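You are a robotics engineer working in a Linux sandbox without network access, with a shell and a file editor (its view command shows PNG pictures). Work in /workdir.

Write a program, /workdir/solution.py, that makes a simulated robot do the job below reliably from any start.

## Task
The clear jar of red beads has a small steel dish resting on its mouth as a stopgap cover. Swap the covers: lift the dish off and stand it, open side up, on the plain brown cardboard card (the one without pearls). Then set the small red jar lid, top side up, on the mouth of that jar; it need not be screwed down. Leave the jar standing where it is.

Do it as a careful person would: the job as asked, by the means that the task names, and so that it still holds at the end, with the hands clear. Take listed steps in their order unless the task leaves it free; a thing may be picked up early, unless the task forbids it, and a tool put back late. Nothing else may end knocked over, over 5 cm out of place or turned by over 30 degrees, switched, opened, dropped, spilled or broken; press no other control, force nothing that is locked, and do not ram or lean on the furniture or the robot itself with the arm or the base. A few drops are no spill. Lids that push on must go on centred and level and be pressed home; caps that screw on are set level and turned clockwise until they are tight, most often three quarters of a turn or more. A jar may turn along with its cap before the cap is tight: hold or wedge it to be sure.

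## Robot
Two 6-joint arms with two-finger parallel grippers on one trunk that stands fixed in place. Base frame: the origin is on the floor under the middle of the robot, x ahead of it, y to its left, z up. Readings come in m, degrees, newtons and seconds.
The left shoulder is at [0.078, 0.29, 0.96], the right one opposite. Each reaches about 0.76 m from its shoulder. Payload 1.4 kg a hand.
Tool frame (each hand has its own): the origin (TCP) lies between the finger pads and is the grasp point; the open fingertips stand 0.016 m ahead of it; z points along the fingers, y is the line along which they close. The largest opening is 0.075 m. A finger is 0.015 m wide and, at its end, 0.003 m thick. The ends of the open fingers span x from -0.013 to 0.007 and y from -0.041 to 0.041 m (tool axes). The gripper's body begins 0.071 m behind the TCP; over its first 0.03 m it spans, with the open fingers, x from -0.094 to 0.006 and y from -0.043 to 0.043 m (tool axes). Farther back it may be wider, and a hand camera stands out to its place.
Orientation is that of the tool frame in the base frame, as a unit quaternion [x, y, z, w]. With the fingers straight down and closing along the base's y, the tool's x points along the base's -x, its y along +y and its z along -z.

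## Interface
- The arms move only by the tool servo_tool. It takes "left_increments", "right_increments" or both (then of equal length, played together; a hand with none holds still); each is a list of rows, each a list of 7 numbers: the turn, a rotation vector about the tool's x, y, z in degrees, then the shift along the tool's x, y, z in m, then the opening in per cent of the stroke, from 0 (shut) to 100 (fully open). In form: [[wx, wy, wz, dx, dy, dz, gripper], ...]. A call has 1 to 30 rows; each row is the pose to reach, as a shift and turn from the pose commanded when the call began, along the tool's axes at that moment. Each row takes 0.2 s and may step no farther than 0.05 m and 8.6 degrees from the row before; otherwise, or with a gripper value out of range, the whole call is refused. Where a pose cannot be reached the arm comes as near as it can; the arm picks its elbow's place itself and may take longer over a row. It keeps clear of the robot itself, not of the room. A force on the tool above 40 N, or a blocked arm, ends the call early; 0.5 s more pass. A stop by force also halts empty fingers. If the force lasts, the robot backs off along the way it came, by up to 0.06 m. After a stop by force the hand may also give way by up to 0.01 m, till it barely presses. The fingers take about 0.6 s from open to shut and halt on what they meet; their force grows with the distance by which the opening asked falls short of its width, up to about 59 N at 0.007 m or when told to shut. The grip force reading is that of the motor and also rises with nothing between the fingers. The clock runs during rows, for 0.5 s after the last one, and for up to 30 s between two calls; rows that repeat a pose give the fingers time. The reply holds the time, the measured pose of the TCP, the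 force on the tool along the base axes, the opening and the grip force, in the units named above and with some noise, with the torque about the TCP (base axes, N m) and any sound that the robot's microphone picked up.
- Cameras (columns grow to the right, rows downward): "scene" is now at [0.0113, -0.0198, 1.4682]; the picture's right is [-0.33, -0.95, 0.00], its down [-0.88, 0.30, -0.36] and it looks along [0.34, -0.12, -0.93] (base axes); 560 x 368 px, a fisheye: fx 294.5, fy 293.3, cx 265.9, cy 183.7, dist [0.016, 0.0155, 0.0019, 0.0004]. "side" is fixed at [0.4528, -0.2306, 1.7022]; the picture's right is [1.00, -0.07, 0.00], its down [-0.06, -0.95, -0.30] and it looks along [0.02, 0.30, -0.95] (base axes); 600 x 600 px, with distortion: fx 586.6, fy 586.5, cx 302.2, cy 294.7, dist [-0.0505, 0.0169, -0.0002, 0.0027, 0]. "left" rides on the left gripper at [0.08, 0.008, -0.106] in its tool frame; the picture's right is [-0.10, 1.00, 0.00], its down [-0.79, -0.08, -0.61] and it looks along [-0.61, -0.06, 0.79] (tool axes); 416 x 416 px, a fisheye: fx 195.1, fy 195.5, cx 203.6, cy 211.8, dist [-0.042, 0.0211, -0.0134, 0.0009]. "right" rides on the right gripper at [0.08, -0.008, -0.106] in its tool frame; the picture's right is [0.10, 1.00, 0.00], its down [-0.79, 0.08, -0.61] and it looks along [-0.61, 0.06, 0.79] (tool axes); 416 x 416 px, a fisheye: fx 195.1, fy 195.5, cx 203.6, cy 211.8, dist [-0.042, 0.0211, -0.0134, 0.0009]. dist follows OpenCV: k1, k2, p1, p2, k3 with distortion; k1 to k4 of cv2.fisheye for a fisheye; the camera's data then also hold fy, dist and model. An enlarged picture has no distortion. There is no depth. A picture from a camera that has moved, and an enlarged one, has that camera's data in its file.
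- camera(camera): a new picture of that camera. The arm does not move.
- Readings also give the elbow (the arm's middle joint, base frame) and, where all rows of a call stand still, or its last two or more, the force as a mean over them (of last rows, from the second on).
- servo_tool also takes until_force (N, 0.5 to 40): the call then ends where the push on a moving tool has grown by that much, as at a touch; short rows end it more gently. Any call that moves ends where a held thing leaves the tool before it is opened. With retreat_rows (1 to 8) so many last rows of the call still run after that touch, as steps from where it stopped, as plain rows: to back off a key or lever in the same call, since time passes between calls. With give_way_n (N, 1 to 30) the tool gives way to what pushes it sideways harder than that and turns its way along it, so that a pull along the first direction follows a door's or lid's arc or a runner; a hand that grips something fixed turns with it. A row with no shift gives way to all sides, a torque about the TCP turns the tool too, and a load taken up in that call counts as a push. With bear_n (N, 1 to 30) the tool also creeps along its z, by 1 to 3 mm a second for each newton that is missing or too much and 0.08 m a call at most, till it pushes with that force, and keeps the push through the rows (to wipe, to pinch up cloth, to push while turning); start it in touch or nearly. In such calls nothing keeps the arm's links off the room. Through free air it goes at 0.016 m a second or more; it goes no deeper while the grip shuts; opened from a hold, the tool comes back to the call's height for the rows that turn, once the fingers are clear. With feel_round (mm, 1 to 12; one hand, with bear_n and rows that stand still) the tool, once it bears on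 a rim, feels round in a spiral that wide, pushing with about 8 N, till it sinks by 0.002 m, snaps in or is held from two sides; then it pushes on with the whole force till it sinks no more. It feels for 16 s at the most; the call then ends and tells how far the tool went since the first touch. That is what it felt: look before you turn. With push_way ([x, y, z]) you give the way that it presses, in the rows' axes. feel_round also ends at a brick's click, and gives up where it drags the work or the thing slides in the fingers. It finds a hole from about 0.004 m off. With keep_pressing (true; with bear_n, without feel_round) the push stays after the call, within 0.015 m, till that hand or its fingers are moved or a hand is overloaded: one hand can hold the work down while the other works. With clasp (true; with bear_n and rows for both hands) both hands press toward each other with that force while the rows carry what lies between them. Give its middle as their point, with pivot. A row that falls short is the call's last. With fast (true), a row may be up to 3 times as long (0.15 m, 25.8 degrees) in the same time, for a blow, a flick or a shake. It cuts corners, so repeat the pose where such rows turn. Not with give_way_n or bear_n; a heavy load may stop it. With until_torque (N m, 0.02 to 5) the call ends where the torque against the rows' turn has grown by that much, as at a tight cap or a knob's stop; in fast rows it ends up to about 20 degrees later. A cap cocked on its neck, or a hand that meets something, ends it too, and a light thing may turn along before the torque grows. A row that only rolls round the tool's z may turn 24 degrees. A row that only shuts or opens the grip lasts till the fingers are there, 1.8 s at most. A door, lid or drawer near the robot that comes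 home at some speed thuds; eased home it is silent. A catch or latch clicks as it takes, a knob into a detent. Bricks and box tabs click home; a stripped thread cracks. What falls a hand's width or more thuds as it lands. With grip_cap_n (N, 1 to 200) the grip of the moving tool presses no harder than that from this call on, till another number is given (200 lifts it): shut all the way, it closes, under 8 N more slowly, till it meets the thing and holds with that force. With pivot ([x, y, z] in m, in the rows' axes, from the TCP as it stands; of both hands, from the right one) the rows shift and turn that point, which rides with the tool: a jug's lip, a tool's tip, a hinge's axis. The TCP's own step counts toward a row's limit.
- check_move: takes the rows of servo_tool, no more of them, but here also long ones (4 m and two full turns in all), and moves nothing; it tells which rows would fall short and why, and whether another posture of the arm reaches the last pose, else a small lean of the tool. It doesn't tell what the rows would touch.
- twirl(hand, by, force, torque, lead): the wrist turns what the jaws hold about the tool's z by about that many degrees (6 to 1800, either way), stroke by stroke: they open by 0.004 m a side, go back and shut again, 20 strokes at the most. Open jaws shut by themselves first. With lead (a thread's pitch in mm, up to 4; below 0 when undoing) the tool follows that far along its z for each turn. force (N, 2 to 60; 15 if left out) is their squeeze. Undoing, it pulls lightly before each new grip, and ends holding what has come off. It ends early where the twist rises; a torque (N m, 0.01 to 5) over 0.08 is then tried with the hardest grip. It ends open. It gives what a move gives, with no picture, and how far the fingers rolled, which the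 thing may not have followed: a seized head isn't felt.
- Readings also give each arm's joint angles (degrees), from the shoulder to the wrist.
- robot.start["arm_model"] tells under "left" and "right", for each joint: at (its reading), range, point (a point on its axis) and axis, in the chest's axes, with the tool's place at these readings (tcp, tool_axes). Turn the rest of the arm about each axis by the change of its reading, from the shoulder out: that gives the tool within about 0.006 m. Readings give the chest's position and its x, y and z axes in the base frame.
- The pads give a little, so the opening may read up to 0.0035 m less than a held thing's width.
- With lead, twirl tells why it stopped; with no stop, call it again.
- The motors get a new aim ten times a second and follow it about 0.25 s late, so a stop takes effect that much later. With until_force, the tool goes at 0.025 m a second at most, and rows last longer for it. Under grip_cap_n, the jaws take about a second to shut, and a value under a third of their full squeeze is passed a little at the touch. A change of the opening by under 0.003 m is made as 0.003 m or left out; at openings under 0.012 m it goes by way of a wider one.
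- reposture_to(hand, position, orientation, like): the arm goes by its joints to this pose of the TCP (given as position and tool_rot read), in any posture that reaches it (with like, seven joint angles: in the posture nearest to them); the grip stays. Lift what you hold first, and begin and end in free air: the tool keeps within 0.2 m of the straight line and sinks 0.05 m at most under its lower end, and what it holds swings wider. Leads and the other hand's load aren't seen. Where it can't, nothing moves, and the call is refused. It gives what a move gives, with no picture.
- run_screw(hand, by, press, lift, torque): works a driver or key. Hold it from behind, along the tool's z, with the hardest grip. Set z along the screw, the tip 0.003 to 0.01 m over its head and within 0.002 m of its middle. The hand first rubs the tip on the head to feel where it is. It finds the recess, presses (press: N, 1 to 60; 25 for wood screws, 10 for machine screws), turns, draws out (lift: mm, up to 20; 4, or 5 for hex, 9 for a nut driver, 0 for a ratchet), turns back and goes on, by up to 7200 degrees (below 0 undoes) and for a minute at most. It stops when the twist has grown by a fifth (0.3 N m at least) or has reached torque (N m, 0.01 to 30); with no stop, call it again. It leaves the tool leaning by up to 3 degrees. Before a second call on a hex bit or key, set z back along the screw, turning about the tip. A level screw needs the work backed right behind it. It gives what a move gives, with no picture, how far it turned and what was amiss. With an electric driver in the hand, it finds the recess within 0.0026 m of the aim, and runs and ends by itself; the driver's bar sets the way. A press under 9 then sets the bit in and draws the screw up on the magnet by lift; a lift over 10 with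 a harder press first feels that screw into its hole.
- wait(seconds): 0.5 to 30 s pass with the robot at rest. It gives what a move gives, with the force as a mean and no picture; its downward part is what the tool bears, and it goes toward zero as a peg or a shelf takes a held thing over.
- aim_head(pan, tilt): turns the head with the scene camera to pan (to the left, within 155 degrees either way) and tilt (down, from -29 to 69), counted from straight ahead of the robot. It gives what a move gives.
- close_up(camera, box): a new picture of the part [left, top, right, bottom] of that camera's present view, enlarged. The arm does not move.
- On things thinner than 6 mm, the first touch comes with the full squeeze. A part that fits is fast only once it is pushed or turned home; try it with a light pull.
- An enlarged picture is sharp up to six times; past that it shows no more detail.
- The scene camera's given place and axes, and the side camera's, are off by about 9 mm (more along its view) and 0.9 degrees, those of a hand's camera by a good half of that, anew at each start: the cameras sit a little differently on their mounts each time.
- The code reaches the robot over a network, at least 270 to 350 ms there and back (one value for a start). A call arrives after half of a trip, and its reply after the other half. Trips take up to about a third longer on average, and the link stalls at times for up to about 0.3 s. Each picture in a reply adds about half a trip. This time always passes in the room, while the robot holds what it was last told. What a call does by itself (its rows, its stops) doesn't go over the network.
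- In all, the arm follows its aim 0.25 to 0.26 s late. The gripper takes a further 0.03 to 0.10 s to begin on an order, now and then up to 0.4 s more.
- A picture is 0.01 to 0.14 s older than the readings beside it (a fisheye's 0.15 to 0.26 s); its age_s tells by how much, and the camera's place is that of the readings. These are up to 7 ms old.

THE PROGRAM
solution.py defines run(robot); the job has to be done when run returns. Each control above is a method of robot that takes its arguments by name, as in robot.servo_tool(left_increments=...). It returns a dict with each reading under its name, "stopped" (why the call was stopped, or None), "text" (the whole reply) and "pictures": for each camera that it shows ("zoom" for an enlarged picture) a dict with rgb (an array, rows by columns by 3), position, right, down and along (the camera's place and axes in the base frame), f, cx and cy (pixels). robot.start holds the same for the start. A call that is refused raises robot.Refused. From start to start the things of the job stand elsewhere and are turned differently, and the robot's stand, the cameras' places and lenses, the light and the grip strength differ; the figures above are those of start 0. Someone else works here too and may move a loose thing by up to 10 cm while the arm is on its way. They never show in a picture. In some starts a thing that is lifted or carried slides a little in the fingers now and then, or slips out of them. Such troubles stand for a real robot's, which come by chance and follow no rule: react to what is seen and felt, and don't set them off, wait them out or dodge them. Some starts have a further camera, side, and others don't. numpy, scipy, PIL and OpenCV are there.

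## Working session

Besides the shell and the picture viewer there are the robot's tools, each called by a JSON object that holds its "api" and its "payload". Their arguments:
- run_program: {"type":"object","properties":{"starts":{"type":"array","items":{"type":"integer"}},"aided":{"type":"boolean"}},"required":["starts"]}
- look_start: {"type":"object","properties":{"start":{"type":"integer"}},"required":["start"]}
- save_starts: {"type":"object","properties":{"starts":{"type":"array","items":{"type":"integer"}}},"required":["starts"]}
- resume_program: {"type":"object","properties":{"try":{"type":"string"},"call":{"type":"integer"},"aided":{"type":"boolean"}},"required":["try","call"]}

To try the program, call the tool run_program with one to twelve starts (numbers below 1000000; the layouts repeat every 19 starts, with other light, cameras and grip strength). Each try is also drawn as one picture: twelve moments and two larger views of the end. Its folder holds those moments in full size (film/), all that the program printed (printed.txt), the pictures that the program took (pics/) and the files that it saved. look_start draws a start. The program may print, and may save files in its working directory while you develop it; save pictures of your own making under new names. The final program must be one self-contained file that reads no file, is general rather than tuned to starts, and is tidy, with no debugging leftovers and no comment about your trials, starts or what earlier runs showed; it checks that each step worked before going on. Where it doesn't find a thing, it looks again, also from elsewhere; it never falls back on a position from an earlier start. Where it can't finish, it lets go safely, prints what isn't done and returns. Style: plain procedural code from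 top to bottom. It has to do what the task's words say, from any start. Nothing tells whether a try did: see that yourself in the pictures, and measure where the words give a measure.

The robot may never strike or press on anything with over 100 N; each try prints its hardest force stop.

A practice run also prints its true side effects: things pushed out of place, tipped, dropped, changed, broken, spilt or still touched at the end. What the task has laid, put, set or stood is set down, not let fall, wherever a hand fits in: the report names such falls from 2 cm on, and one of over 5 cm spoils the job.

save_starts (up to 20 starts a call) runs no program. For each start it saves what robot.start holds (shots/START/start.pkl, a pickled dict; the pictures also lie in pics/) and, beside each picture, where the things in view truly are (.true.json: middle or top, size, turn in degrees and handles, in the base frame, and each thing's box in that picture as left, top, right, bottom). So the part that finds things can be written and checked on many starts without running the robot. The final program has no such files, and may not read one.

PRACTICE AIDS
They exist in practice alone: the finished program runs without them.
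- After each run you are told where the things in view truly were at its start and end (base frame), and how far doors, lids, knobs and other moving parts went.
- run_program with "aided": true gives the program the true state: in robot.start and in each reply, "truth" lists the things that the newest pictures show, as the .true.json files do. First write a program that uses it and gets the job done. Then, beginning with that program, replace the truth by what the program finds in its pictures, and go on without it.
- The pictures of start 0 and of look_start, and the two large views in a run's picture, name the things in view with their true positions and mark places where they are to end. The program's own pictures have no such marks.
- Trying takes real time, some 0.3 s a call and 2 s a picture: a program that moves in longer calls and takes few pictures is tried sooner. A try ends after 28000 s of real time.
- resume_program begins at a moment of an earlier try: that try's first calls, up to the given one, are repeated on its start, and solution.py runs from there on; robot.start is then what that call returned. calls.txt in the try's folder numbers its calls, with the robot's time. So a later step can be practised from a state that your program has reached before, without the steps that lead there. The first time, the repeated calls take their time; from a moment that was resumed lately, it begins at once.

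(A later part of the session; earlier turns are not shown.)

```bash
cd /workdir && sed -n 330,640p core.py
```

```text
            break
    return best[0]


def survey(robot, kind, places):
    """Looks for a thing with the head camera, turning the head if need be. Gives its pose, or None."""
    for pan, tilt in ((3, 58), (-25, 52), (30, 60)):
        robot.aim_head(pan=pan, tilt=tilt)
        camera = robot.camera(camera='scene')['pictures']['scene']
        wide = enlarge(robot, 'scene', camera, camera['position'] + camera['along'], 0.46)
        pose = hunt(wide, lambda centre, radius: enlarge(robot, 'scene', camera, centre, radius), kind, places)
        if pose is not None:
            height = places[np.argmin(np.abs(places[:, 2] - pose[0][2])), 2]
            sight = pose[0] - camera['position']
            return pose[0] + sight * (height - pose[0][2]) / sight[2], pose[1]
    return None


def table_places(heights):
    """The places in front of the robot at which a thing may be."""
    places = np.vstack([grid(np.array([0.5, 0, height]), 0.5, 0.004) for height in heights])
    return places[(places[:, 0] > 0.12) & (places[:, 0] < 0.85)]


# ---------------------------------------------------------------- moving an arm

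def read(arm, reply):
    arm.pose = np.array(reply[arm.name + '_position']), Rotation.from_quat(reply[arm.name + '_tool_rot']).as_matrix()
    arm.gap = reply[arm.name + '_finger_gap']


def new_arm(robot, name):
    side = 1 if name == 'left' else -1
    arm = SimpleNamespace(robot=robot, name=name, side=side, base=np.array([0.06, 0.3 * side, 0.96]), opening=100,
                          camera=robot.start['pictures'][name], camera_error=np.zeros(3), calibration=0,
                          load=None, grip=None, free_spot=None, tries=0)
    read(arm, robot.start)
    arm.aim = arm.pose
    arm.mount = relative(arm.pose, (arm.camera['position'], camera_axes(arm.camera)))
    return arm


def move(arm, pose, opening=None, pace=0.03, hold=0, **options):
    """Commands a straight move to the pose, or as near as the arm reaches, at `pace` metres a row."""
    for _ in range(40):
        if joints(arm, pose)[1] > 8:
            break
        pose = pose[0] - 0.003 * unit((pose[0] - arm.base) * [1, 1, 0]), pose[1]
    shift, twist = relative(arm.aim, pose)
    twist = turn_vector(twist)
    if stretched(arm, pose) or stretched(arm, arm.aim):
        hold = max(hold, 8 if np.linalg.norm(shift) > 0.008 else 2)
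    if opening is not None:
        arm.opening = opening
    count = int(np.clip(np.ceil(max(np.linalg.norm(shift) / pace, np.linalg.norm(twist) / 7)), 1, 30 - hold))
    shares = np.minimum(np.arange(1, count + hold + 1) / count, 1)
    rows = [[*(twist * share), *(shift * share), arm.opening] for share in shares]
    reply = arm.robot.servo_tool(**{arm.name + '_increments': rows}, **options)
    read(arm, reply)
    arm.aim = arm.pose if reply['stopped'] or 'out of reach' in reply['text'] else pose
    if arm.load and arm.gap < EMPTY_GAP and not check_load(arm):
        lost, arm.load = arm.load, None
        raise Setback(f'the {lost} slipped out of the fingers')
    if reply['stopped']:
        raise Setback(f'the {arm.name} arm stopped: {reply["stopped"]}')


def steer(arm, shift, axes=None, **options):
    """Corrects the tool by a measured shift, and towards new axes, allowing for the joints' friction."""
    lead = arm.aim[0] - arm.pose[0]
    if np.linalg.norm(lead) > 0.028:
        raise Setback(f'the {arm.name} hand is held up by something')
    sideways = unit(np.cross(UP, arm.pose[0] - arm.base))
    aim_axes = arm.aim[1] if axes is None else axes @ arm.pose[1].T @ arm.aim[1]
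    move(arm, (arm.aim[0] + shift - 0.4 * (lead @ sideways) * sideways, aim_axes), **{'pace': 0.006, **options})


def rise(arm, height, **options):
    move(arm, (arm.pose[0] + height * UP, arm.aim[1]), **{'pace': 0.012, **options})


def travel(arm, pose, height=TRAVEL_HEIGHT, pace=0.03):
    """Goes up to the height, across and down to the pose, and comes to rest there."""
    if arm.pose[0][2] < height - 0.02:
        rise(arm, height - arm.pose[0][2], pace=pace)
    if pose[0][2] < height:
        move(arm, (np.r_[pose[0][:2], height], pose[1]), pace=pace)
        pace = 0.015
    move(arm, pose, pace=pace, hold=2)


def park(arm):
    if arm.opening < 100:
        rise(arm, 0.04)
        move(arm, arm.aim, opening=100)
    travel(arm, (np.array([0.22, 0.42 * arm.side, 1.03]), turn('z', 30 * arm.side) @ hand_axes(10)))


# ---------------------------------------------------------------- looking with a hand

def hand_view(arm, picture):
    """A hand camera's picture with the camera's place put right. The tool's pose is taken from it, too."""
    axes = camera_axes(picture) @ arm.mount[1].T
    arm.pose = picture['position'] - axes @ arm.mount[0], axes
    return dict(picture, position=picture['position'] - axes @ arm.camera_error)


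def look(arm, centre, radius):
    place, axes = compose(arm.pose, (arm.mount[0] - arm.camera_error, arm.mount[1]))
    camera = dict(arm.camera, position=place, right=axes[:, 0], down=axes[:, 1], along=axes[:, 2])
    return hand_view(arm, enlarge(arm.robot, arm.name, camera, centre, radius))


def calibrate(arm):
    """Finds how far the hand camera sits off its given place, from the tips of the open fingers."""
    view = look(arm, raised(arm.pose, 0.01)[0], 0.062)
    pose, share = fit(view, 'fingers', arm.pose, 0.02, lean=0.5)
    if share > max(0.7, arm.calibration):
        arm.camera_error, arm.calibration = arm.camera_error + relative(arm.pose, pose)[0], share


def sight(arm, kind, guess, reach):
    """The pose of a thing that should be within reach of the guess, or None if a second, wider look misses it too."""
    for span in (reach, reach + 0.025):
        view = look(arm, guess[0] + (0.02 * UP if kind == 'dish' else 0), SIZE[kind] + span + 0.005)
        if arm.load:
            hide(view, arm.load, load_pose(arm))
        pose, share = fit(view, kind, guess, span)
        if share > LEAST_SHARE[kind]:
            return pose
        arm.robot.wait(seconds=1)
    return None


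def load_pose(arm):
    return compose(arm.pose, arm.grip)


def check_load(arm, view=None):
    """Measures anew how the load sits in the fingers. Gives whether it was seen there."""
    guess = load_pose(arm)
    if view is None:
        view = look(arm, raised(guess, SIZE[arm.load] / 3)[0], SIZE[arm.load] + 0.018)
    pose, share = fit(view, arm.load, guess, 0.003)
    if share < 0.65:
        turns = [guess[1] @ turn('xy', [x, y]) for x in (-6, 0, 6) for y in range(-24, 25, 6)]
        pose, share = max((pose, share), fit(view, arm.load, guess, 0.014, turns=turns), key=lambda found: found[1])
    grip = relative(arm.pose, pose)
    if share < 0.5 or abs(np.linalg.norm(grip[0]) - np.linalg.norm(arm.grip[0])) > 0.009:
        return False
    arm.grip = grip
    return True


def search(arm, kind, places):
    """Looks for a thing in the whole view of a hand camera. Gives its pose, or None."""
    wide = hand_view(arm, arm.robot.camera(camera=arm.name)['pictures'][arm.name])
    return hunt(wide, lambda centre, radius: look(arm, centre, radius), kind, places)


def find_near(arm, kind, guess):
    """Finds a thing from the hand's place above it, also if it has been moved."""
    pose = sight(arm, kind, guess, 0.04)
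    if pose is None:
        pose = search(arm, kind, np.vstack([grid(guess[0] + lift * UP, 0.14, 0.003) for lift in (-0.015, 0, 0.015)]))
    if pose is None:
        pose = survey(arm.robot, kind, table_places([TABLE if kind == 'card' else MOUTH]))
    if pose is None:
        raise Setback(f'the {kind} is not where it was')
    return pose


def locate(arms, known, kind, heights):
    """Finds a thing that stands at one of the heights, with the head or else with a hand, and notes its pose.

    A thing that shows from nowhere may lie under another one; then it is sought where it was last seen.
    """
    places = table_places(heights)
    pose = survey(arms[0].robot, kind, places)
    for arm in arms:
        if pose is None:
            travel(arm, (np.array([0.34, 0.18 * arm.side, 1.03]), turn('z', -25 * arm.side) @ hand_axes(45)))
            pose = search(arm, kind, places)
            park(arm)
    if pose is not None:
        height = min(heights, key=lambda level: abs(level - pose[0][2]))
        known[kind] = np.r_[pose[0][:2], height], upright(UP, np.degrees(np.arctan2(*pose[1][1::-1, 0])))
    if kind not in known:
        raise Setback(f'the {kind} is not to be seen')
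    return known[kind]


# ---------------------------------------------------------------- choosing a way to hold

def hand_axes(tilt, lean=0):
    """The fingers point down, tilted forward and leaned sideways by so many degrees."""
    return turn('x', lean) @ turn('y', -tilt) @ np.diag([-1.0, 1, -1])


def dish_grip(tilt, side):
    """The dish's pose in the tool frame when its wall is pinched on the left (1) or right (-1)."""
    axes = hand_axes(tilt, -14 * side)
    return relative((np.array([0, 0.0425 * side, 0.026]) - 0.008 * axes[:, 2], axes), (np.zeros(3), LEVEL))


def lid_grip(tilt):
    """The lid's pose in the tool frame when it is held across its ribbed side."""
    axes = hand_axes(tilt)
    return relative((0.011 * UP - 0.009 * axes[:, 2], axes), (np.zeros(3), LEVEL))


def tool_pose(grip, pose):
    """Where the tool is when the thing that it holds in this grip has the pose."""
    axes = pose[1] @ grip[1].T
    return pose[0] - axes @ grip[0], axes


def joints(arm, pose):
    """The arm's angles at a tool pose: shoulder, elbow (below 0 out of reach), wrist's nod, swing and roll."""
    place, axes = pose
    upper, fore = 0.2637, 0.2523
    wrist = place - axes @ [0.044, 0, 0.166] - arm.base
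    outward = unit(wrist * [1, 1, 0])
    sideways = np.cross(UP, outward)
    pitch = np.arctan2(axes[:, 2] @ outward, -axes[2, 2])
    far, high = wrist @ outward - 0.074 * np.sin(pitch) - 0.02, wrist[2] + 0.074 * np.cos(pitch)
    stretch = (far ** 2 + high ** 2 - upper ** 2 - fore ** 2) / (2 * upper * fore)
    elbow = np.arccos(max(stretch, -1)) if stretch < 1 else 1 - stretch
    shoulder = np.arctan2(far, high) - np.arctan2(fore * np.sin(elbow), upper + fore * np.cos(elbow))
    swing = np.arcsin(axes[:, 2] @ sideways)
    roll = angle_between(unit(sideways - np.sin(swing) * axes[:, 2]), axes[:, 1])
    return (*np.degrees([shoulder, elbow, np.pi - pitch - shoulder - elbow, swing]), roll)


def stretched(arm, pose):
    """Whether the arm is nearly straight. It is then slow to come to rest, and sags when it draws back."""
    return joints(arm, pose)[1] < 40


def ease(arm, pose):
    """How far the arm's joints keep from their limits at a tool pose; below 0 it can't be held."""
    shoulder, elbow, nod, swing, roll = joints(arm, pose)
    return min(elbow - 12, 118 - roll, 2 * min(160 - elbow, 88 - abs(nod), 70 - abs(swing), shoulder + 60))


def clearance(pose, obstacles):
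    """Room between the hand and the robot's trunk, the table or things given as (top middle, radius)."""
    balls, radii = pose[0] + HAND[:, :3] @ pose[1].T, HAND[:, 3]
    rooms = [np.maximum(apart(balls, top) - radius, balls[:, 2] - top[2]) - radii for top, radius in obstacles]
    return min(np.min([balls[:, 0] - radii - 0.12, *rooms]), 4 * (balls[0, 2] - TABLE - 0.018))


def best_yaw(arm, grip, place, obstacles):
    """The best heading at which to take or put a thing in this grip, after its rating; below 0 won't do."""
    heading = np.degrees(np.arctan2(*(place - arm.base)[1::-1]))
    ratings = []
    for change in range(-80, 81, 10):
        pose = tool_pose(grip, (place, turn('z', heading + change)))
        rating = min(40, ease(arm, pose), ease(arm, (pose[0] + 0.06 * UP, pose[1])), 1200 * clearance(pose, obstacles))
        ratings.append((rating - 0.15 * abs(change) * (rating > 0), heading + change))
    return max(ratings)


def best_plan(plans, kind):
    """Of plans given as (rating, arm, grip, heading), the best one. An arm counts less the more it has tried."""
    plans = [plan for plan in plans if plan[0] >= LEAST_RATING]
    if not plans:
        raise Setback(f'no hand can take and put the {kind} as things stand')
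    _, arm, grip, yaw = max(plans, key=lambda plan: plan[0] - 12 * plan[1].tries)
    arm.tries += 1
    return arm, grip, yaw


def tipped(grip, degrees):
    """The grip with the hand tilted farther forward. What is held in the old grip then hangs lower on the near side."""
    return grip[0], grip[1] @ turn('y', degrees)


# ---------------------------------------------------------------- handling

def come_over(arm, kind, place, grip, yaw, obstacles):
    """Brings the hand over a thing and sights it. Gives its pose, and the grip, tilted more if it is a long reach."""
    expected = place, turn('z', yaw)
    travel(arm, tool_pose(grip, raised(expected, 0.11 if place[2] == TABLE else 0.06)))
    if arm.calibration < 0.9:
        calibrate(arm)
    if not arm.calibration:
        raise Setback(f'the {arm.name} camera does not show the fingertips')
    pose = sight(arm, kind, expected, 0.04)
    if pose is None or apart(pose[0], place) > 0.06:
        raise Setback(f'the {kind} is not where it was')
    pose = pose[0], upright(pose[1][:, 2], yaw)
    for _ in range(8):
        elbow = joints(arm, tool_pose(grip, pose))[1]
        if elbow < 28 and clearance(tool_pose(tipped(grip, 1), expected), obstacles) > 0:
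            grip = tipped(grip, 1)
    return pose, grip


def pick(arm, kind, place, grip, yaw, obstacles):
    """Comes down on a thing under the hand camera's guidance and grips it. Gives where it stands."""
    pose, grip = come_over(arm, kind, place, grip, yaw, obstacles)
    opening = 50 if kind == 'dish' else 100
    for height in [0.09] * int(place[2] == TABLE) + [0.045, 0.025, 0.012, 0.004] + [0] * 5:
        goal = tool_pose(grip, raised(pose, height))
        shift = goal[0] - arm.pose[0]
        if height <= 0.004 and apart(goal[0], arm.pose[0]) < 0.002 and -0.002 < shift[2] - height < 0.003:
            break
        if height < 0.02 and apart(goal[0], arm.pose[0]) > 0.008:
            shift[2] = 0
        steer(arm, shift, goal[1] if height > 0.02 else None, opening=opening)
```

```bash
cd /workdir && sed -n 640,960p core.py; cat tail.py; cat mk.py
```

```text
        steer(arm, shift, goal[1] if height > 0.02 else None, opening=opening)
        pose = sight(arm, kind, pose, 0.01)
        if pose is None:
            raise Setback(f'the {kind} is no longer under the hand')
        pose = pose[0], upright(pose[1][:, 2], yaw)
    if np.linalg.norm(tool_pose(grip, pose)[0] - arm.pose[0]) > 0.006:
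        raise Setback(f'the hand does not get to the {kind}')
    move(arm, arm.aim, opening=0, hold=4, grip_cap_n=SQUEEZE[kind])
    if not GRIP_WIDTH[kind][0] < arm.gap < GRIP_WIDTH[kind][1]:
        move(arm, arm.aim, opening=opening, hold=2)
        raise Setback(f'the fingers missed the {kind}')
    arm.load, arm.grip = kind, relative(arm.pose, pose)
    return pose[0]


def carry_over(arm, kind, pose, obstacles):
    """Carries the load over the card or the jar, following it if it has been moved. Gives its pose and a heading."""
    for _ in range(4):
        grip = tipped(arm.grip, HOOK_TILT if arm.load == 'lid' else 0)
        rating, yaw = best_yaw(arm, grip, pose[0], obstacles)
        if rating < LEAST_RATING:
            break
        hover = tool_pose(grip, (np.r_[pose[0][:2], MOUTH + 0.05], turn('z', yaw)))
        if stretched(arm, hover):
            hover = hover[0] - 0.03 * turn('z', yaw)[:, 0], hover[1]
        travel(arm, hover, hover[0][2], pace=0.02)
        check_load(arm)
        expected, pose = pose, find_near(arm, kind, pose)
        if apart(expected[0], pose[0]) < 0.035:
            return pose, yaw
    raise Setback(f'the {arm.name} hand does not get to the {kind}')


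def lower_to_touch(arm):
    """Goes down in small steps until the load rests on something, and eases off."""
    stalls = 0
    for _ in range(20):
        before = arm.pose[0][2]
        steer(arm, -0.004 * UP)
        stalls = stalls + 1 if before - arm.pose[0][2] < 0.0012 else 0
        if stalls == 2:
            break
    move(arm, (arm.aim[0] + 0.005 * UP, arm.aim[1]))


def release(arm):
    """Opens the fingers round the load and lifts them clear."""
    kind, arm.load = arm.load, None
    move(arm, arm.aim, opening=45 if kind == 'dish' else 90, hold=3)
    rise(arm, 0.06)
    move(arm, arm.aim, opening=100)


def stands_on(arm, kind, support_kind, support, height, leeway, most_tilt):
    """Whether a thing that has been let go stands level on the middle of its support. Looks from up to three places."""
    guess = raised(support, height)
    for _ in range(3):
        view = look(arm, guess[0] + SIZE[kind] / 3 * UP, SIZE[kind] + 0.024)
        pose, share = fit(view, kind, guess, 0.018)
        hide(view, kind, pose)
        under, under_share = fit(view, support_kind, (pose[0] - height * UP, support[1]), 0.01, lean=3)
        miss, depth = pose[0] - raised(under, height)[0], unit(pose[0] - view['position'])
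        miss -= np.clip(miss @ depth, -0.0045, 0.0045) * depth  # one picture tells little along its line of sight
        seen = share > LEAST_SHARE[kind] and under_share > LEAST_SHARE[support_kind]
        if seen and np.linalg.norm(miss) < leeway and angle_between(pose[1][:, 2], under[1][:, 2]) < most_tilt:
            return True
        rise(arm, 0.025, hold=2)
    return False


def put_aside(arm, place, obstacles):
    """Sets the load down on the table."""
    _, yaw = best_yaw(arm, arm.grip, place, obstacles)
    travel(arm, tool_pose(arm.grip, (place + 0.03 * UP, turn('z', yaw))), MOUTH + 0.08, pace=0.015)
    lower_to_touch(arm)
    release(arm)


def clear_hands(arms):
    """Sets down what a hand still holds and takes the hands out of the way."""
    for arm in arms:
        for _ in range(3):
            try:
                if arm.load:
                    put_aside(arm, *arm.free_spot)
                park(arm)
                break
            except (Setback, arm.robot.Refused) as trouble:
                print(trouble)


# ---------------------------------------------------------------- the dish

def lower_dish(arm, card, yaw, obstacles):
    """Brings the dish down to just above the card's middle. Gives the card's pose, or None if it has gone."""
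    for height in (0.1, 0.05, 0.025, 0.012, 0.005):
        goal = tool_pose(arm.grip, (raised(card, height)[0], upright(card[1][:, 2], yaw)))
        level = height > 0.02 and ease(arm, goal) > 5 and clearance(goal, obstacles) > 0
        shift = goal[0] - arm.pose[0] if level else raised(card, height)[0] - load_pose(arm)[0]
        steer(arm, shift, goal[1] if level else None)
        if height > 0.02:
            check_load(arm)
            card = sight(arm, 'card', card, 0.01)
            if card is None:
                break
    return card


def move_dish(arms, known, again):
    """Stands the dish on the card. It is taken from the jar or, after a setback, from the table."""
    dish = locate(arms, known, 'dish', [MOUTH, TABLE] if again else [MOUTH])[0]
    jar = dish if dish[2] == MOUTH else locate(arms, known, 'jar', [MOUTH])[0]
    card = locate(arms, known, 'card', [TABLE])
    obstacles = [(jar, 0.03)]
    beside = obstacles if dish[2] == TABLE else []
    plans = []
    for arm, tilt, side in product(arms, range(15, 46, 5), (1, -1)):
        grip = dish_grip(tilt, side)
        take, yaw = best_yaw(arm, grip, dish, beside)
        put, _ = best_yaw(arm, grip, card[0], obstacles)
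        plans.append((min(take, put) - 0.4 * abs(tilt - 25) + 0.1 * (take + put), arm, grip, yaw))
    arm, grip, yaw = best_plan(plans, 'dish')

    arm.free_spot = card[0], obstacles
    pick(arm, 'dish', dish, grip, yaw, beside)
    rise(arm, 0.05)
    for _ in range(4):
        known['card'], yaw = carry_over(arm, 'card', known['card'], obstacles)
        card = lower_dish(arm, known['card'], yaw, obstacles)
        if card is not None:
            break
    else:
        raise Setback('the card does not stay in view')
    lower_to_touch(arm)
    release(arm)
    known['dish'] = np.r_[card[0][:2], TABLE], LEVEL
    if not stands_on(arm, 'dish', 'card', card, 0, leeway=0.012, most_tilt=10):
        raise Setback('the dish does not stand level in the middle of the card')


# ---------------------------------------------------------------- the lid

def jar_under_lid(arm, jar):
    """Measures the held lid and the jar in one picture. Gives the jar's pose, or None if either doesn't show."""
    low, high = jar[0] - 0.014 * UP, load_pose(arm)[0] + 0.008 * UP
    view = look(arm, (low + high) / 2, np.linalg.norm(high - low) / 2 + 0.027)
    if not check_load(arm, view):
        return None
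    hide(view, 'lid', load_pose(arm))
    jar, share = fit(view, 'jar', jar, 0.006, lean=3)
    return jar if share > 0.5 else None


def hook_lid_on(arm, jar):
    """One try to bring the lid down over the neck. Gives whether it has got to its seat.

    The lid hangs a little lower on the robot's side and is kept short of the jar until that side is
    below the mouth. It then moves forward, so that the neck centres it, and on down to its seat.
    Where it pushes the jar's mouth aside, the hand brings it back. A stretched arm comes down on a
    slant, so that it never has to draw back.
    """
    at_rest, stalls, last_height = jar, 0, 1
    slanting = stretched(arm, tool_pose(tipped(arm.grip, HOOK_TILT), jar))
    for _ in range(30):
        jar = jar_under_lid(arm, jar)
        if jar is None:
            break
        offset, axes = relative(jar, load_pose(arm))
        height = offset[2]
        lowest = height - NECK_RADIUS * np.linalg.norm(axes[:2, 2])
        if lowest > 0:
            at_rest = jar
        pushed = relative(at_rest, jar)[0] * [1, 1, 0]
        stalls = stalls + 1 if height < 0.004 and last_height - height < 0.0006 else 0
        last_height = height
        if lowest < (-0.005 if stalls else -0.006) and np.linalg.norm(offset[:2]) < 0.003:
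            return True
        astray = height < 0.003 and (offset[0] > 0.002 or abs(offset[1]) > 0.0025)
        if astray or stalls >= 4 or height < -0.008 or np.linalg.norm(pushed) > 0.006:
            break
        wanted = np.array([-0.002 if height > 0.001 else -0.0005, 0, height - np.clip(0.4 * height, 0.003, 0.01)])
        if slanting and height > 0.004:
            wanted[0] += min(offset[0] - wanted[0], 0) * (wanted[2] - 0.001) / height
        if height > 0.012:
            goal = tool_pose(tipped(arm.grip, HOOK_TILT), compose(jar, (wanted, LEVEL)))
            steer(arm, goal[0] - arm.pose[0], goal[1])
            continue
        shift = (wanted - offset) * [0.8, 1, 1] - 1.5 * (pushed - np.clip(pushed, -0.0008, 0.0008))
        if 0.003 < height < 0.008 and np.linalg.norm(shift[:2]) > 0.002:
            shift[2] = -0.001
        steer(arm, jar[1] @ shift, pace=0.003)
    return False


def lift_off(arm):
    """Lifts the held lid a little. Gives whether it comes off: a seated lid takes the jar along, and is put back."""
    aim, height = arm.aim, arm.pose[0][2]
    for _ in range(8):
        if arm.pose[0][2] < height + 0.007:
            steer(arm, 0.004 * UP)
    jar = jar_under_lid(arm, (load_pose(arm)[0] + 0.003 * UP, LEVEL))
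    if jar is None or relative(jar, load_pose(arm))[0][2] > -0.003:
        return True
    move(arm, aim, pace=0.003, hold=2)
    return False


def move_lid(arms, known, again):
    """Seats the lid on the jar. It is taken from the table or, after a setback, from where it lies on the jar."""
    lid = locate(arms, known, 'lid', [TABLE, SEAT] if again else [TABLE])[0]
    if lid[2] == TABLE:
        jar = locate(arms, known, 'jar', [MOUTH])[0]
        known['free spot'] = lid
    else:
        jar = np.r_[lid[:2], MOUTH]
    obstacles = [(jar, 0.03), (known['dish'][0] + 0.04 * UP, 0.05)]
    beside = obstacles if lid[2] == TABLE else []
    plans = []
    for arm, tilt in product(arms, range(20, 48, 3)):
        grip = lid_grip(tilt)
        take, yaw = best_yaw(arm, grip, lid, beside)
        put, _ = best_yaw(arm, tipped(grip, HOOK_TILT), jar, [])
        plans.append((min(take, put) - 0.3 * abs(tilt - 29) + 0.1 * put, arm, grip, yaw))
    arm, grip, yaw = best_plan(plans, 'lid')

    arm.free_spot = known['free spot'], obstacles
    taken_from = pick(arm, 'lid', lid, grip, yaw, beside)
    if lid[2] == TABLE:
        arm.free_spot = taken_from, obstacles
        rise(arm, 0.05)
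    seated, axes = lid[2] == SEAT and not lift_off(arm), LEVEL
    for _ in range(6):
        if not seated:
            (jar, axes), yaw = carry_over(arm, 'jar', (jar, LEVEL), [])
            seated = hook_lid_on(arm, (jar, upright(axes[:, 2], yaw))) or not lift_off(arm)
    if not seated:
        raise Setback('the lid does not go onto the neck')
    mouth = load_pose(arm)[0] + (MOUTH - SEAT) * UP, axes
    release(arm)
    known['lid'] = np.r_[mouth[0][:2], SEAT], LEVEL
    if not stands_on(arm, 'lid', 'jar', mouth, SEAT - MOUTH, leeway=0.002, most_tilt=4):
        raise Setback('the lid does not sit level and down on the neck')


# ---------------------------------------------------------------- the job

def attempt(step, arms, known):
    """Tries a step until it works, and clears the hands after each try. Gives whether it has worked."""
    for arm in arms:
        arm.tries = 0
    for count in range(5):
        try:
            step(arms, known, again=count > 0)
            return True
        except (Setback, arms[0].robot.Refused) as trouble:
            print(trouble)
        finally:
            clear_hands(arms)
    return False


def run(robot):
    arms = [new_arm(robot, 'left'), new_arm(robot, 'right')]
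    for arm in arms:
        calibrate(arm)
    clear_hands(arms)
    known = {}
    if not attempt(move_dish, arms, known):
        print('Not done: the dish is not on the card, and the lid is not on the jar.')
    elif not attempt(move_lid, arms, known):
        print('Not done: the dish is on the card, but the lid is not on the jar.')
    else:
        print('Done: the dish stands on the card and the lid sits on the jar.')


# ---- development wrapper
import pickle, sys, traceback
np.set_printoptions(precision=1, suppress=True, linewidth=170)
_F = open('notes.txt', 'w'); _LOG = []; _T = {}; _N = [0]
def note(*a): print(_N[0], *a, file=_F, flush=True)
class _Robot:
    def __init__(s, r): s._r = r; s.start = r.start; s.Refused = r.Refused
    def __getattr__(s, n):
        def call(**k):
            r = getattr(s._r, n)(**k); _N[0] += 1
            for t in r.get('truth', []): _T[t['name']] = t
            if r.get('stopped'): note('STOP', r['text'][:300])
            return r
        return call
_fit, _move, _lj, _run, _inspect, _pick, _cand, _lift = fit, move, jar_under_lid, run, stands_on, pick, candidates, lift_off
_NAME = {'lid': ('jar lid', -.0065), 'jar': ('red bead jar', .044), 'dish': ('steel dish', -.0175), 'card': ('plain winding card', .001)}
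def fit(view, kind, guess, reach, **k):
    pose, share = _fit(view, kind, guess, reach, **k)
    who = sys._getframe(1).f_code.co_name + '<' + sys._getframe(2).f_code.co_name
    t = _T.get(_NAME.get(kind, (0,))[0])
    note('fit', len(_LOG), who, kind, 'share %.2f' % share, 'at', pose[0] * 1000, 'moved', (pose[0] - guess[0]) * 1000, 'tilt', np.degrees(pose[1][:2, 2]),
         *(('err', (pose[0] - t['centre'] - _NAME[kind][1] * UP) * 1000, t.get('tilt')) if t else ()))
    _LOG.append(dict(call=_N[0], who=who, view=dict(view), kind=kind, guess=guess, reach=reach, k=k, pose=pose, share=share, truth=t))
    return pose, share
def candidates(view, kind, places, turns, blur, count, spacing):
    out = _cand(view, kind, places, turns, blur, count, spacing)
    if sys._getframe(1).f_code.co_name == 'hunt':
        note('hunt', len(_LOG), kind, [p[0] * 1000 for p in out])
        _LOG.append(dict(call=_N[0], who='wide', view=dict(view), kind=kind, pose=out[0] if out else None, share=0))
    return out
def move(arm, pose, **k):
    before = arm.pose[0]
    try: _move(arm, pose, **k)
    finally: note('  move', sys._getframe(1).f_code.co_name, arm.name[0], 'at', arm.pose[0] * 1000, 'by', (arm.pose[0] - before) * 1000, 'lead', (arm.aim[0] - arm.pose[0]) * 1000, 'gap %.1f' % (arm.gap * 1000), 'elb %.0f' % joints(arm, arm.pose)[1])
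def stands_on(*a, **k):
    r = _inspect(*a, **k); note('INSPECT', a[1], r); return r
def lift_off(arm):
    note('LIFT'); r = _lift(arm); note('LIFTED', r); return r
def jar_under_lid(arm, jar):
    jar = _lj(arm, jar)
    if jar is None: note('LOST'); return None
    off = relative(jar, load_pose(arm))
    note('OFFSET', off[0] * 1000, 'lid tilt', np.degrees(relative(jar, load_pose(arm))[1][:2, 2]), 'jar', np.degrees(jar[1][:2, 2]), 'grip', arm.grip[0] * 1000)
    return jar
def pick(arm, kind, place, grip, yaw, obstacles):
    note('PICK', kind, arm.name, place * 1000, 'yaw %.0f tilt %.0f' % (yaw, angle_between(grip[1][2], -UP)), 'grip', grip[0] * 1000, 'ease %.0f' % ease(arm, tool_pose(grip, (place, turn('z', yaw)))))
    r = _pick(arm, kind, place, grip, yaw, obstacles)
    note('PICKED', arm.grip[0] * 1000, 'tilt %.0f' % angle_between(arm.grip[1][2], -UP)); return r
_print = print
def print(*a, **k):
    if 'file' not in k: note('PRINT', *a); _print(_N[0], *a)
    else: _print(*a, **k)
def run(robot):
    try: _run(_Robot(robot))
    except Exception: print(traceback.format_exc())
    finally: pickle.dump(_LOG, open('fits.pkl', 'wb'))
import sys,pickle
L=pickle.load(open('lay.pkl','rb'))
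F=eval(sys.argv[1])
open('solution.py','w').write(open('core.py').read()+open('tail.py').read()+open('fault.py').read()+'_FAULTS = %r\n'%[(L[k%19]['steel dish']['centre'][:2],f) for k,f in F.items()])
```

```bash
cd /workdir && ls runs | tail -12; cat fault.py; grep -v "  move" runs/032_start2/notes.txt | awk '$1>=40 && $1<=235' | cut -c1-210 | head -150
```

```text
031_start145
031_start147
031_start148
031_start149
032_start1
032_start13
032_start2
032_start3
032_start5
032_start6
032_start7
032_start8

# ---- fault injection (practice only)
_FAULT = [None]
_locate, _move2, _run2, _hook = locate, move, run, hook_lid_on
def locate(arms, known, kind, heights):
    pose = _locate(arms, known, kind, heights)
    f = _FAULT[0]
    if f and f[0] == 'shift' and f[1] == kind:
        _FAULT[0] = None; note('FAULT', f)
        known[kind] = pose = pose[0] + np.array([f[2], f[3], 0]), pose[1]
    return pose
_survey2, _sight2 = survey, sight
def survey(robot, kind, places):
    f = _FAULT[0]
    return None if f and f[0] == 'blind' else _survey2(robot, kind, places)
def sight(arm, kind, guess, reach):
    f = _FAULT[0]
    if f and f[0] == 'lose' and kind == f[1] and reach < 0.02:
        _moves[0] += 1
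        if _moves[0] == f[2]: _FAULT[0] = None; note('FAULT', f); return None
    return _sight2(arm, kind, guess, reach)
_moves = [0]
def move(arm, pose, **k):
    f = _FAULT[0]
    if f and f[0] == 'drop' and arm.load == f[1]:
        _moves[0] += 1
        if _moves[0] == f[2]:
            _FAULT[0] = None; note('FAULT', f)
            load, arm.load = arm.load, None
            _move2(arm, (arm.aim[0] + f[3] * (pose[0] - arm.aim[0]), arm.aim[1]), pace=0.02)
            _move2(arm, arm.aim, opening=30 if load == 'dish' else 75, hold=1)
            _move2(arm, arm.aim, opening=0, hold=3)
            arm.load = load
    _move2(arm, pose, **k)
def hook_lid_on(arm, jar):
    f = _FAULT[0]
    if f and f[0] == 'aside':
        _FAULT[0] = None; raise Setback('injected')
    if f and f[0] == 'again':
        _FAULT[0] = None; _hook(arm, jar); return False
    if f and f[0] == 'cock':
        _FAULT[0] = None; note('FAULT', f)
        for _ in range(12):
            jar = jar_under_lid(arm, jar); off = relative(jar, load_pose(arm))[0]
            if off[2] < 0.004: break
            steer(arm, jar[1] @ (np.array([f[1], f[2], max(off[2] - 0.01, 0.001)]) - off))
        return True
    return _hook(arm, jar)
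_stands = stands_on
def stands_on(arm, kind, *a, **k):
    f = _FAULT[0]
    r = _stands(arm, kind, *a, **k)
    if f and f[0] == 'doubt' and kind == f[1]:
        _FAULT[0] = None; note('FAULT', f); return False
    return r
def run(robot):
    for t in robot.start['truth']:
        if t['name'] in ('steel dish', 'red bead jar'):
            _FAULT[0] = min(_FAULTS, key=lambda e: np.linalg.norm(np.array(e[0]) - t['centre'][:2]))[1]
    print('fault', _FAULT[0])
    _run2(robot)
49 fit 20 stands_on<stands_on dish share 0.91 at [336.2 160.2 758.7] moved [ 6.1  0.9 -0.8] tilt [-2.8 -3.3] err [ 7.2  2.2 -2.8] 0
49 fit 21 stands_on<stands_on card share 0.97 at [332.7 160.9 759.5] moved [-3.5  0.7  0.8] tilt [-2.9 -3.9] err [ 5.7  3.9 -2.5] 0
49 INSPECT dish True
49 FAULT ('doubt', 'dish')
49 PRINT the dish does not stand level in the middle of the card
55 hunt 22 dish [array([328., 180., 760.]), array([300., 140., 760.]), array([272., 120., 848.]), array([628., 228., 760.]), array([796., -80., 848.])]
56 fit 23 hunt<survey dish share 0.91 at [326.8 179.4 763.7] moved [-1.2 -0.6  3.7] tilt [-1.  -1.8] err [-2.2 21.4  2.2] 0
59 hunt 24 jar [array([360.,  28., 848.]), array([ 516., -116.,  848.]), array([592., 288., 848.]), array([812., 408., 848.]), array([ 728., -112.,  848.])]
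60 fit 25 hunt<survey jar share 0.83 at [357.2  27.7 853.5] moved [-2.8 -0.3  5.5] tilt [ 1.4 -1.3] err [-5.8 16.7  5.5] 0
61 fit 26 hunt<survey jar share 0.55 at [ 514.3 -117.4  845.3] moved [-1.7 -1.4 -2.7] tilt [-3.7  0.3] err [ 151.3 -128.4   -2.7] 0
62 fit 27 hunt<survey jar share 0.45 at [613.2 277.5 852. ] moved [ 21.2 -10.5   4. ] tilt [1.4 1.4] err [250.2 266.5   4. ] 0
63 fit 28 hunt<survey jar share 0.41 at [818.9 397.8 849.1] moved [  6.9 -10.2   1.1] tilt [0.5 0. ] err [455.9 386.8   1.1] 0
64 fit 29 hunt<survey jar share 0.28 at [ 731.9 -109.6  848.3] moved [3.9 2.4 0.3] tilt [0.6 0.6] err [ 368.9 -120.6    0.3] 0
67 hunt 30 card [array([676., 316., 760.]), array([376.,  28., 760.]), array([ 560., -152.,  760.]), array([ 584., -112.,  760.]), array([416.,  16., 760.])]
68 fit 31 hunt<survey card share 0.52 at [664.9 318.1 754.3] moved [-11.1   2.1  -5.7] tilt [-0.1 -0.1] err [337.9 161.1  -7.7] 0
69 fit 32 hunt<survey card share 0.32 at [371.5  29.4 762.5] moved [-4.5  1.4  2.5] tilt [-0.1  0. ] err [  44.5 -127.6    0.5] 0
70 fit 33 hunt<survey card share 0.30 at [ 561.  -156.4  762.4] moved [ 1.  -4.4  2.4] tilt [-0.1  0.1] err [ 234.  -313.4    0.4] 0
71 fit 34 hunt<survey card share 0.23 at [ 582.8 -108.1  758.9] moved [-1.2  3.9 -1.1] tilt [-0.2 -0.2] err [ 255.8 -265.1   -3.1] 0
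72 fit 35 hunt<survey card share 0.20 at [412.2  13.  756.8] moved [-3.8 -3.  -3.2] tilt [-0.2  0. ] err [  85.2 -144.    -5.2] 0
75 hunt 36 card [array([ 596., -104.,  760.]), array([ 420., -288.,  760.]), array([ 584., -152.,  760.]), array([388.,  32., 760.]), array([432.,  28., 760.])]
76 fit 37 hunt<survey card share 0.29 at [ 592.4 -101.6  757.1] moved [-3.6  2.4 -2.9] tilt [ 0.1 -0.1] err [ 265.4 -258.6   -4.9] 0
77 fit 38 hunt<survey card share 0.45 at [ 419.3 -292.8  760.4] moved [-0.7 -4.8  0.4] tilt [-0.4 -0.3] err [  92.3 -449.8   -1.6] 0
78 fit 39 hunt<survey card share 0.41 at [ 584.4 -154.4  761.2] moved [ 0.4 -2.4  1.2] tilt [0. 0.] err [ 257.4 -311.4   -0.8] 0
79 fit 40 hunt<survey card share 0.30 at [391.4  26.8 759.1] moved [ 3.4 -5.2 -0.9] tilt [-0.1 -0. ] err [  64.4 -130.2   -2.9] 0
80 fit 41 hunt<survey card share 0.27 at [430.   24.8 760.9] moved [-2.  -3.2  0.9] tilt [ 0.2 -0.3] err [ 103.  -132.2   -1.1] 0
83 hunt 42 card [array([660., 304., 760.]), array([624., 284., 760.]), array([624., 324., 760.]), array([368.,  32., 760.]), array([388.,  -4., 760.])]
84 fit 43 hunt<survey card share 0.46 at [661.  297.4 757.2] moved [ 1.  -6.6 -2.8] tilt [0.5 0. ] err [334.  140.4  -4.8] 0
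85 fit 44 hunt<survey card share 0.64 at [622.  280.4 771.9] moved [-2.  -3.6 11.9] tilt [ 0.8 -1.3] err [295.  123.4   9.9] 0
86 fit 45 hunt<survey card share 0.34 at [639.1 317.3 770.1] moved [15.1 -6.7 10.1] tilt [-0.4  0.4] err [312.1 160.3   8.1] 0
87 fit 46 hunt<survey card share 0.27 at [378.8  16.4 767.6] moved [ 10.8 -15.6   7.6] tilt [-0.3 -0.2] err [  51.8 -140.6    5.6] 0
88 fit 47 hunt<survey card share 0.34 at [369.6  -3.7 748.3] moved [-18.4   0.3 -11.7] tilt [0.1 0.3] err [  42.6 -160.7  -13.7] 0
90 hunt 48 card [array([744., 308., 760.]), array([ 612., -168.,  760.]), array([400.,  -8., 760.]), array([704., 312., 760.]), array([ 588., -136.,  760.])]
91 fit 49 hunt<search card share 0.79 at [764.5 310.8 747.1] moved [ 20.5   2.8 -12.9] tilt [-2.  -0.1] err [437.5 153.8 -14.9] 0
92 fit 50 hunt<search card share 0.43 at [ 619.1 -179.   745.1] moved [  7.1 -11.  -14.9] tilt [-0.   0.1] err [ 292.1 -336.   -16.9] 0
93 fit 51 hunt<search card share 0.39 at [412.1 -26.  735.3] moved [ 12.1 -18.  -24.7] tilt [ 0.1 -1.4] err [  85.1 -183.   -26.7] 0
94 fit 52 hunt<search card share 0.75 at [738.9 307.2 762. ] moved [34.9 -4.8  2. ] tilt [0.8 1.5] err [411.9 150.2  -0. ] 0
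95 fit 53 hunt<search card share 0.45 at [ 607.  -149.3  760.5] moved [ 19.  -13.3   0.5] tilt [ 0.2 -0.1] err [ 280.  -306.3   -1.5] 0
96 PICK dish left [328.4 180.3 760. ] yaw -14 tilt 47 grip [25.1 34.9 33.1] ease 40
99 fit 54 sight<sight dish share 0.84 at [340.9 154.5 770.4] moved [ 12.6 -25.8  10.4] tilt [-4.4 -2.9] err [11.9 -3.5  8.9] 0
101 fit 55 sight<sight dish share 0.84 at [337.1 152.  773.5] moved [-3.8 -2.5  3.2] tilt [-3.9 -1.2] err [ 8.1 -6.  12. ] 0
103 fit 56 sight<sight dish share 0.85 at [333.4 152.3 774.2] moved [-3.7  0.3  0.6] tilt [-3.2 -0.9] err [ 4.4 -5.7 12.7] 0
105 fit 57 sight<sight dish share 0.88 at [333.7 152.5 774.1] moved [ 0.3  0.2 -0.1] tilt [-3.3 -0.9] err [ 4.7 -5.5 12.6] 0
107 fit 58 sight<sight dish share 0.88 at [334.1 152.7 773.8] moved [ 0.4  0.3 -0.3] tilt [-3.3 -1. ] err [ 5.1 -5.3 12.3] 0
109 fit 59 sight<sight dish share 0.85 at [334.6 152.9 773.7] moved [ 0.5  0.1 -0.2] tilt [-3.4 -0.9] err [ 5.6 -5.1 12.2] 0
111 fit 60 sight<sight dish share 0.84 at [333.4 152.3 774.2] moved [-1.2 -0.6  0.6] tilt [-3.1 -0.8] err [ 4.4 -5.7 12.7] 0
113 fit 61 sight<sight dish share 0.93 at [333.8 152.4 774.2] moved [ 0.4  0.2 -0. ] tilt [-3.3 -0.8] err [ 4.8 -5.6 12.7] 0
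115 fit 62 sight<sight dish share 0.93 at [333.6 152.4 774.2] moved [-0.1 -0.  -0. ] tilt [-3.2 -0.9] err [ 4.6 -5.6 12.7] 0
117 fit 63 sight<sight dish share 0.91 at [333.4 152.2 774.3] moved [-0.2 -0.2  0.1] tilt [-3.2 -0.8] err [ 4.4 -5.8 12.8] 0
119 fit 64 sight<sight dish share 0.92 at [333.8 152.6 774.2] moved [ 0.3  0.4 -0.2] tilt [-3.3 -0.9] err [ 4.8 -5.4 12.7] 0
119 PRINT the hand does not get to the dish
127 hunt 65 dish [array([328., 180., 760.]), array([300., 140., 760.]), array([268., 120., 848.]), array([796., -80., 848.]), array([356.,  12., 760.])]
128 fit 66 hunt<survey dish share 0.92 at [326.7 179.2 764.1] moved [-1.3 -0.8  4.1] tilt [-1.1 -1.5] err [-2.3 21.2  2.6] 0
131 hunt 67 jar [array([360.,  28., 848.]), array([ 516., -116.,  848.]), array([592., 288., 848.]), array([812., 408., 848.]), array([ 728., -112.,  848.])]
132 fit 68 hunt<survey jar share 0.82 at [357.1  27.7 853.6] moved [-2.9 -0.3  5.6] tilt [ 1.4 -1.3] err [-5.9 16.7  5.6] 0
133 fit 69 hunt<survey jar share 0.51 at [ 512.7 -116.5  847.8] moved [-3.3 -0.5 -0.2] tilt [-3.   0.5] err [ 149.7 -127.5   -0.2] 0
134 fit 70 hunt<survey jar share 0.41 at [616.5 279.  848.3] moved [24.5 -9.   0.3] tilt [1.5 1.4] err [253.5 268.    0.3] 0
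135 fit 71 hunt<survey jar share 0.35 at [810.5 406.1 849.9] moved [-1.5 -1.9  1.9] tilt [-0.3 -0.7] err [447.5 395.1   1.9] 0
136 fit 72 hunt<survey jar share 0.28 at [ 736.5 -124.1  861. ] moved [  8.5 -12.1  13. ] tilt [-1. -0.] err [ 373.5 -135.1   13. ] 0
139 hunt 73 card [array([676., 316., 760.]), array([ 580., -108.,  760.]), array([ 564., -156.,  760.]), array([416.,  16., 760.]), array([376.,  28., 760.])]
140 fit 74 hunt<survey card share 0.55 at [678.9 309.7 757. ] moved [ 2.9 -6.3 -3. ] tilt [-0.2 -0.3] err [351.9 152.7  -5. ] 0
141 fit 75 hunt<survey card share 0.39 at [ 577.  -104.6  756.4] moved [-3.   3.4 -3.6] tilt [0.1 0. ] err [ 250.  -261.6   -5.6] 0
142 fit 76 hunt<survey card share 0.39 at [ 559.1 -156.1  757.3] moved [-4.9 -0.1 -2.7] tilt [0.  0.2] err [ 232.1 -313.1   -4.7] 0
143 fit 77 hunt<survey card share 0.27 at [401.   26.7 752.3] moved [-15.   10.7  -7.7] tilt [-0. -0.] err [  74.  -130.3   -9.7] 0
144 fit 78 hunt<survey card share 0.29 at [372.5  29.5 760.6] moved [-3.5  1.5  0.6] tilt [-0.3  0. ] err [  45.5 -127.5   -1.4] 0
147 hunt 79 card [array([ 596., -104.,  760.]), array([ 440., -264.,  760.]), array([412.,  16., 760.]), array([ 584., -152.,  760.]), array([388.,  48., 760.])]
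148 fit 80 hunt<survey card share 0.32 at [ 598.1 -102.8  761. ] moved [2.1 1.2 1. ] tilt [0.1 0.4] err [ 271.1 -259.8   -1. ] 0
149 fit 81 hunt<survey card share 0.39 at [ 442.7 -262.8  761.6] moved [2.7 1.2 1.6] tilt [-0.2 -0.1] err [ 115.7 -419.8   -0.4] 0
150 fit 82 hunt<survey card share 0.39 at [398.3  12.9 752.3] moved [-13.7  -3.1  -7.7] tilt [ 0.1 -0.2] err [  71.3 -144.1   -9.7] 0
151 fit 83 hunt<survey card share 0.43 at [ 584.4 -154.2  761.3] moved [ 0.4 -2.2  1.3] tilt [0.1 0. ] err [ 257.4 -311.2   -0.7] 0
152 fit 84 hunt<survey card share 0.20 at [390.9  46.  753.2] moved [ 2.9 -2.  -6.8] tilt [0.6 0.9] err [  63.9 -111.    -8.8] 0
155 hunt 85 card [array([660., 304., 760.]), array([624., 284., 760.]), array([368.,  32., 760.]), array([400.,   0., 760.]), array([624., 324., 760.])]
156 fit 86 hunt<survey card share 0.54 at [662.1 298.1 755.7] moved [ 2.1 -5.9 -4.3] tilt [ 0.6 -0.1] err [335.1 141.1  -6.3] 0
157 fit 87 hunt<survey card share 0.62 at [625.3 282.2 768.2] moved [ 1.3 -1.8  8.2] tilt [ 0.6 -0.7] err [298.3 125.2   6.2] 0
158 fit 88 hunt<survey card share 0.27 at [379.6  14.3 766.3] moved [ 11.6 -17.7   6.3] tilt [0.2 0.1] err [  52.6 -142.7    4.3] 0
159 fit 89 hunt<survey card share 0.29 at [406.7  -7.9 759.5] moved [ 6.7 -7.9 -0.5] tilt [0.3 0.3] err [  79.7 -164.9   -2.5] 0
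160 fit 90 hunt<survey card share 0.29 at [642.6 317.8 767. ] moved [18.6 -6.2  7. ] tilt [0.1 0.6] err [315.6 160.8   5. ] 0
162 hunt 91 card [array([744., 308., 760.]), array([ 612., -164.,  760.]), array([400., -12., 760.]), array([380.,  24., 760.]), array([656., 336., 760.])]
163 fit 92 hunt<search card share 0.80 at [767.7 311.5 745.4] moved [ 23.7   3.5 -14.6] tilt [-2.3 -0.8] err [440.7 154.5 -16.6] 0
164 fit 93 hunt<search card share 0.39 at [ 614.3 -157.   754.8] moved [ 2.3  7.  -5.2] tilt [0.  0.1] err [ 287.3 -314.    -7.2] 0
165 fit 94 hunt<search card share 0.45 at [411.3 -25.  738.9] moved [ 11.3 -13.  -21.1] tilt [-0.1 -0.1] err [  84.3 -182.   -23.1] 0
166 fit 95 hunt<search card share 0.34 at [381.8   8.5 752.5] moved [  1.8 -15.5  -7.5] tilt [0.2 0.2] err [  54.8 -148.5   -9.5] 0
167 fit 96 hunt<search card share 0.41 at [685.6 339.9 748.2] moved [ 29.6   3.9 -11.8] tilt [ 2.  -0.1] err [358.6 182.9 -13.8] 0
168 PICK dish left [328.4 180.2 760. ] yaw -34 tilt 47 grip [ 25.1 -34.9  33.1] ease 40
171 fit 97 sight<sight dish share 0.91 at [337.8 164.  756.1] moved [  9.3 -16.1  -3.9] tilt [-3.  -3.8] err [ 8.8  6.  -5.4] 0
173 fit 98 sight<sight dish share 0.91 at [338.6 160.4 760.1] moved [ 0.8 -3.6  4. ] tilt [-3.  -3.2] err [ 9.6  2.4 -1.4] 0
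175 fit 99 sight<sight dish share 0.90 at [335.9 159.3 760.9] moved [-2.7 -1.1  0.8] tilt [-3.1 -3.1] err [ 6.9  1.3 -0.6] 0
177 fit 100 sight<sight dish share 0.85 at [334.8 157.9 761. ] moved [-1.1 -1.4  0.1] tilt [-3.  -2.7] err [ 5.8 -0.1 -0.5] 0
179 fit 101 sight<sight dish share 0.80 at [334.4 157.  760.8] moved [-0.4 -0.9 -0.2] tilt [-3.3 -2.6] err [ 5.4 -1.  -0.7] 0
181 fit 102 sight<sight dish share 0.75 at [333.4 155.6 761. ] moved [-1.  -1.4  0.2] tilt [-3.3 -2.6] err [ 4.4 -2.4 -0.5] 0
183 fit 103 sight<sight dish share 0.83 at [333.2 155.  761.2] moved [-0.3 -0.6  0.2] tilt [-3.4 -2.6] err [ 4.2 -3.  -0.3] 0
184 PICKED [ 25.  -36.7  32.8] tilt 46
188 fit 104 check_load<carry_over dish share 0.72 at [732.3 292.1 901.3] moved [-3.6  2.4  0.2] tilt [-0.3  0.2] err [ 5.3 -1.9  8.8] 4
189 fit 105 sight<sight card share 0.36 at [775.6 371.7 770.3] moved [ 8.  60.2 10.3] tilt [ 0.  -1.1] err [448.6 214.7   8.3] 0
191 fit 106 sight<sight card share 0.98 at [692.  311.4 726.3] moved [-75.7  -0.1 -33.7] tilt [-0.5 -2.3] err [365.  154.4 -35.7] 0
193 fit 107 check_load<carry_over dish share 0.75 at [656.7 282.5 895.3] moved [-0.4 -0.4 -0.9] tilt [0.2 0.7] err [ 4.7 -7.5 10.8] 6
194 fit 108 sight<sight card share 0.77 at [694.5 319.7 736.9] moved [ 2.5  8.3 10.6] tilt [-0.3 -5.2] err [367.5 162.7 -25.1] 0
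196 fit 109 check_load<lower_dish dish share 0.72 at [683.4 296.5 838.6] moved [-0.8 -0.6 -0.7] tilt [0.2 0.8] err [ 3.4 -3.5 10.1] 6
197 fit 110 sight<sight card share 0.75 at [687.6 322.5 741.8] moved [-6.9  2.8  4.9] tilt [-1.7 -5.6] err [360.6 165.5 -20.2] 0
199 fit 111 check_load<lower_dish dish share 0.66 at [688.  319.2 794.8] moved [-0.1 -0.2 -0.4] tilt [-1.8 -6.2] err [ 1.  -1.8 11.3] 2
200 fit 112 sight<sight card share 0.55 at [685.1 314.2 751.2] moved [-2.5 -8.3  9.3] tilt [ 0.2 -4.8] err [358.1 157.2 -10.8] 0
202 fit 113 sight<sight card share 0.59 at [719.6 347.1 729.4] moved [ 32.   24.6 -12.5] tilt [-0.8 -3.9] err [392.6 190.1 -32.6] 0
206 fit 114 check_load<carry_over dish share 0.75 at [666.3 307.1 892.9] moved [ 0.1 -0.1 -0.8] tilt [-0.1  0.4] err [ 4.3 -0.9  4.4] 5
207 fit 115 sight<sight card share 1.00 at [704.5 299.9 724.7] moved [ 10.  -19.8 -12.3] tilt [-2.2 -3.5] err [377.5 142.9 -37.3] 0
209 fit 116 check_load<lower_dish dish share 0.72 at [696.6 295.6 824. ] moved [-0.3 -0.2 -0.3] tilt [-1.3 -3.2] err [ 4.6 -4.4  5.5] 1
210 fit 117 sight<sight card share 0.95 at [694.  292.8 741.5] moved [-10.6  -7.1  16.8] tilt [-2.6 -3.8] err [367.  135.8 -20.5] 0
212 fit 118 check_load<lower_dish dish share 0.73 at [696.9 290.6 797. ] moved [-0.2 -0.1 -0.5] tilt [-3.5 -4.2] err [ 3.9 -4.4  6.5] 1
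213 fit 119 sight<sight card share 0.95 at [693.8 292.2 748.6] moved [-0.1 -0.6  7.1] tilt [-3.2 -2.7] err [366.8 135.2 -13.4] 0
215 fit 120 check_load<lower_dish dish share 0.75 at [692.3 289.  774.3] moved [-0.8  0.  -0.6] tilt [-3.6 -3.4] err [ 4.3 -1.   5.8] 1
216 fit 121 sight<sight card share 1.00 at [691.9 293.6 755.4] moved [-1.9  1.4  6.8] tilt [-3.2 -1.9] err [364.9 136.6  -6.6] 0
225 fit 122 stands_on<stands_on dish share 0.85 at [702.1 293.6 771.3] moved [10.1  0.  15.9] tilt [-0.5 -0.4] err [ 5.1 -0.4  6.8] 4
225 fit 123 stands_on<stands_on card share 0.73 at [678.8 296.2 771.8] moved [-23.3   2.6   0.5] tilt [-3.5 -2.5] err [351.8 139.2   9.8] 0
227 fit 124 stands_on<stands_on dish share 0.81 at [702.8 293.9 771. ] moved [10.8  0.3 15.7] tilt [-1.  -0.2] err [ 5.8 -0.1  6.5] 4
227 fit 125 stands_on<stands_on card share 0.48 at [698.5 290.1 764.6] moved [-4.3 -3.9 -6.5] tilt [-3.3 -2.2] err [371.5 133.1   2.6] 0
229 fit 126 stands_on<stands_on dish share 0.85 at [702.6 294.8 771.7] moved [10.6  1.2 16.3] tilt [-0.3 -0.4] err [5.6 0.8 7.2] 4
229 fit 127 stands_on<stands_on card share 0.69 at [690.  308.  763.8] moved [-12.5  13.1  -8. ] tilt [-2.9 -1.8] err [363.  151.    1.8] 0
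230 INSPECT dish False
230 PRINT the dish does not stand level in the middle of the card
```

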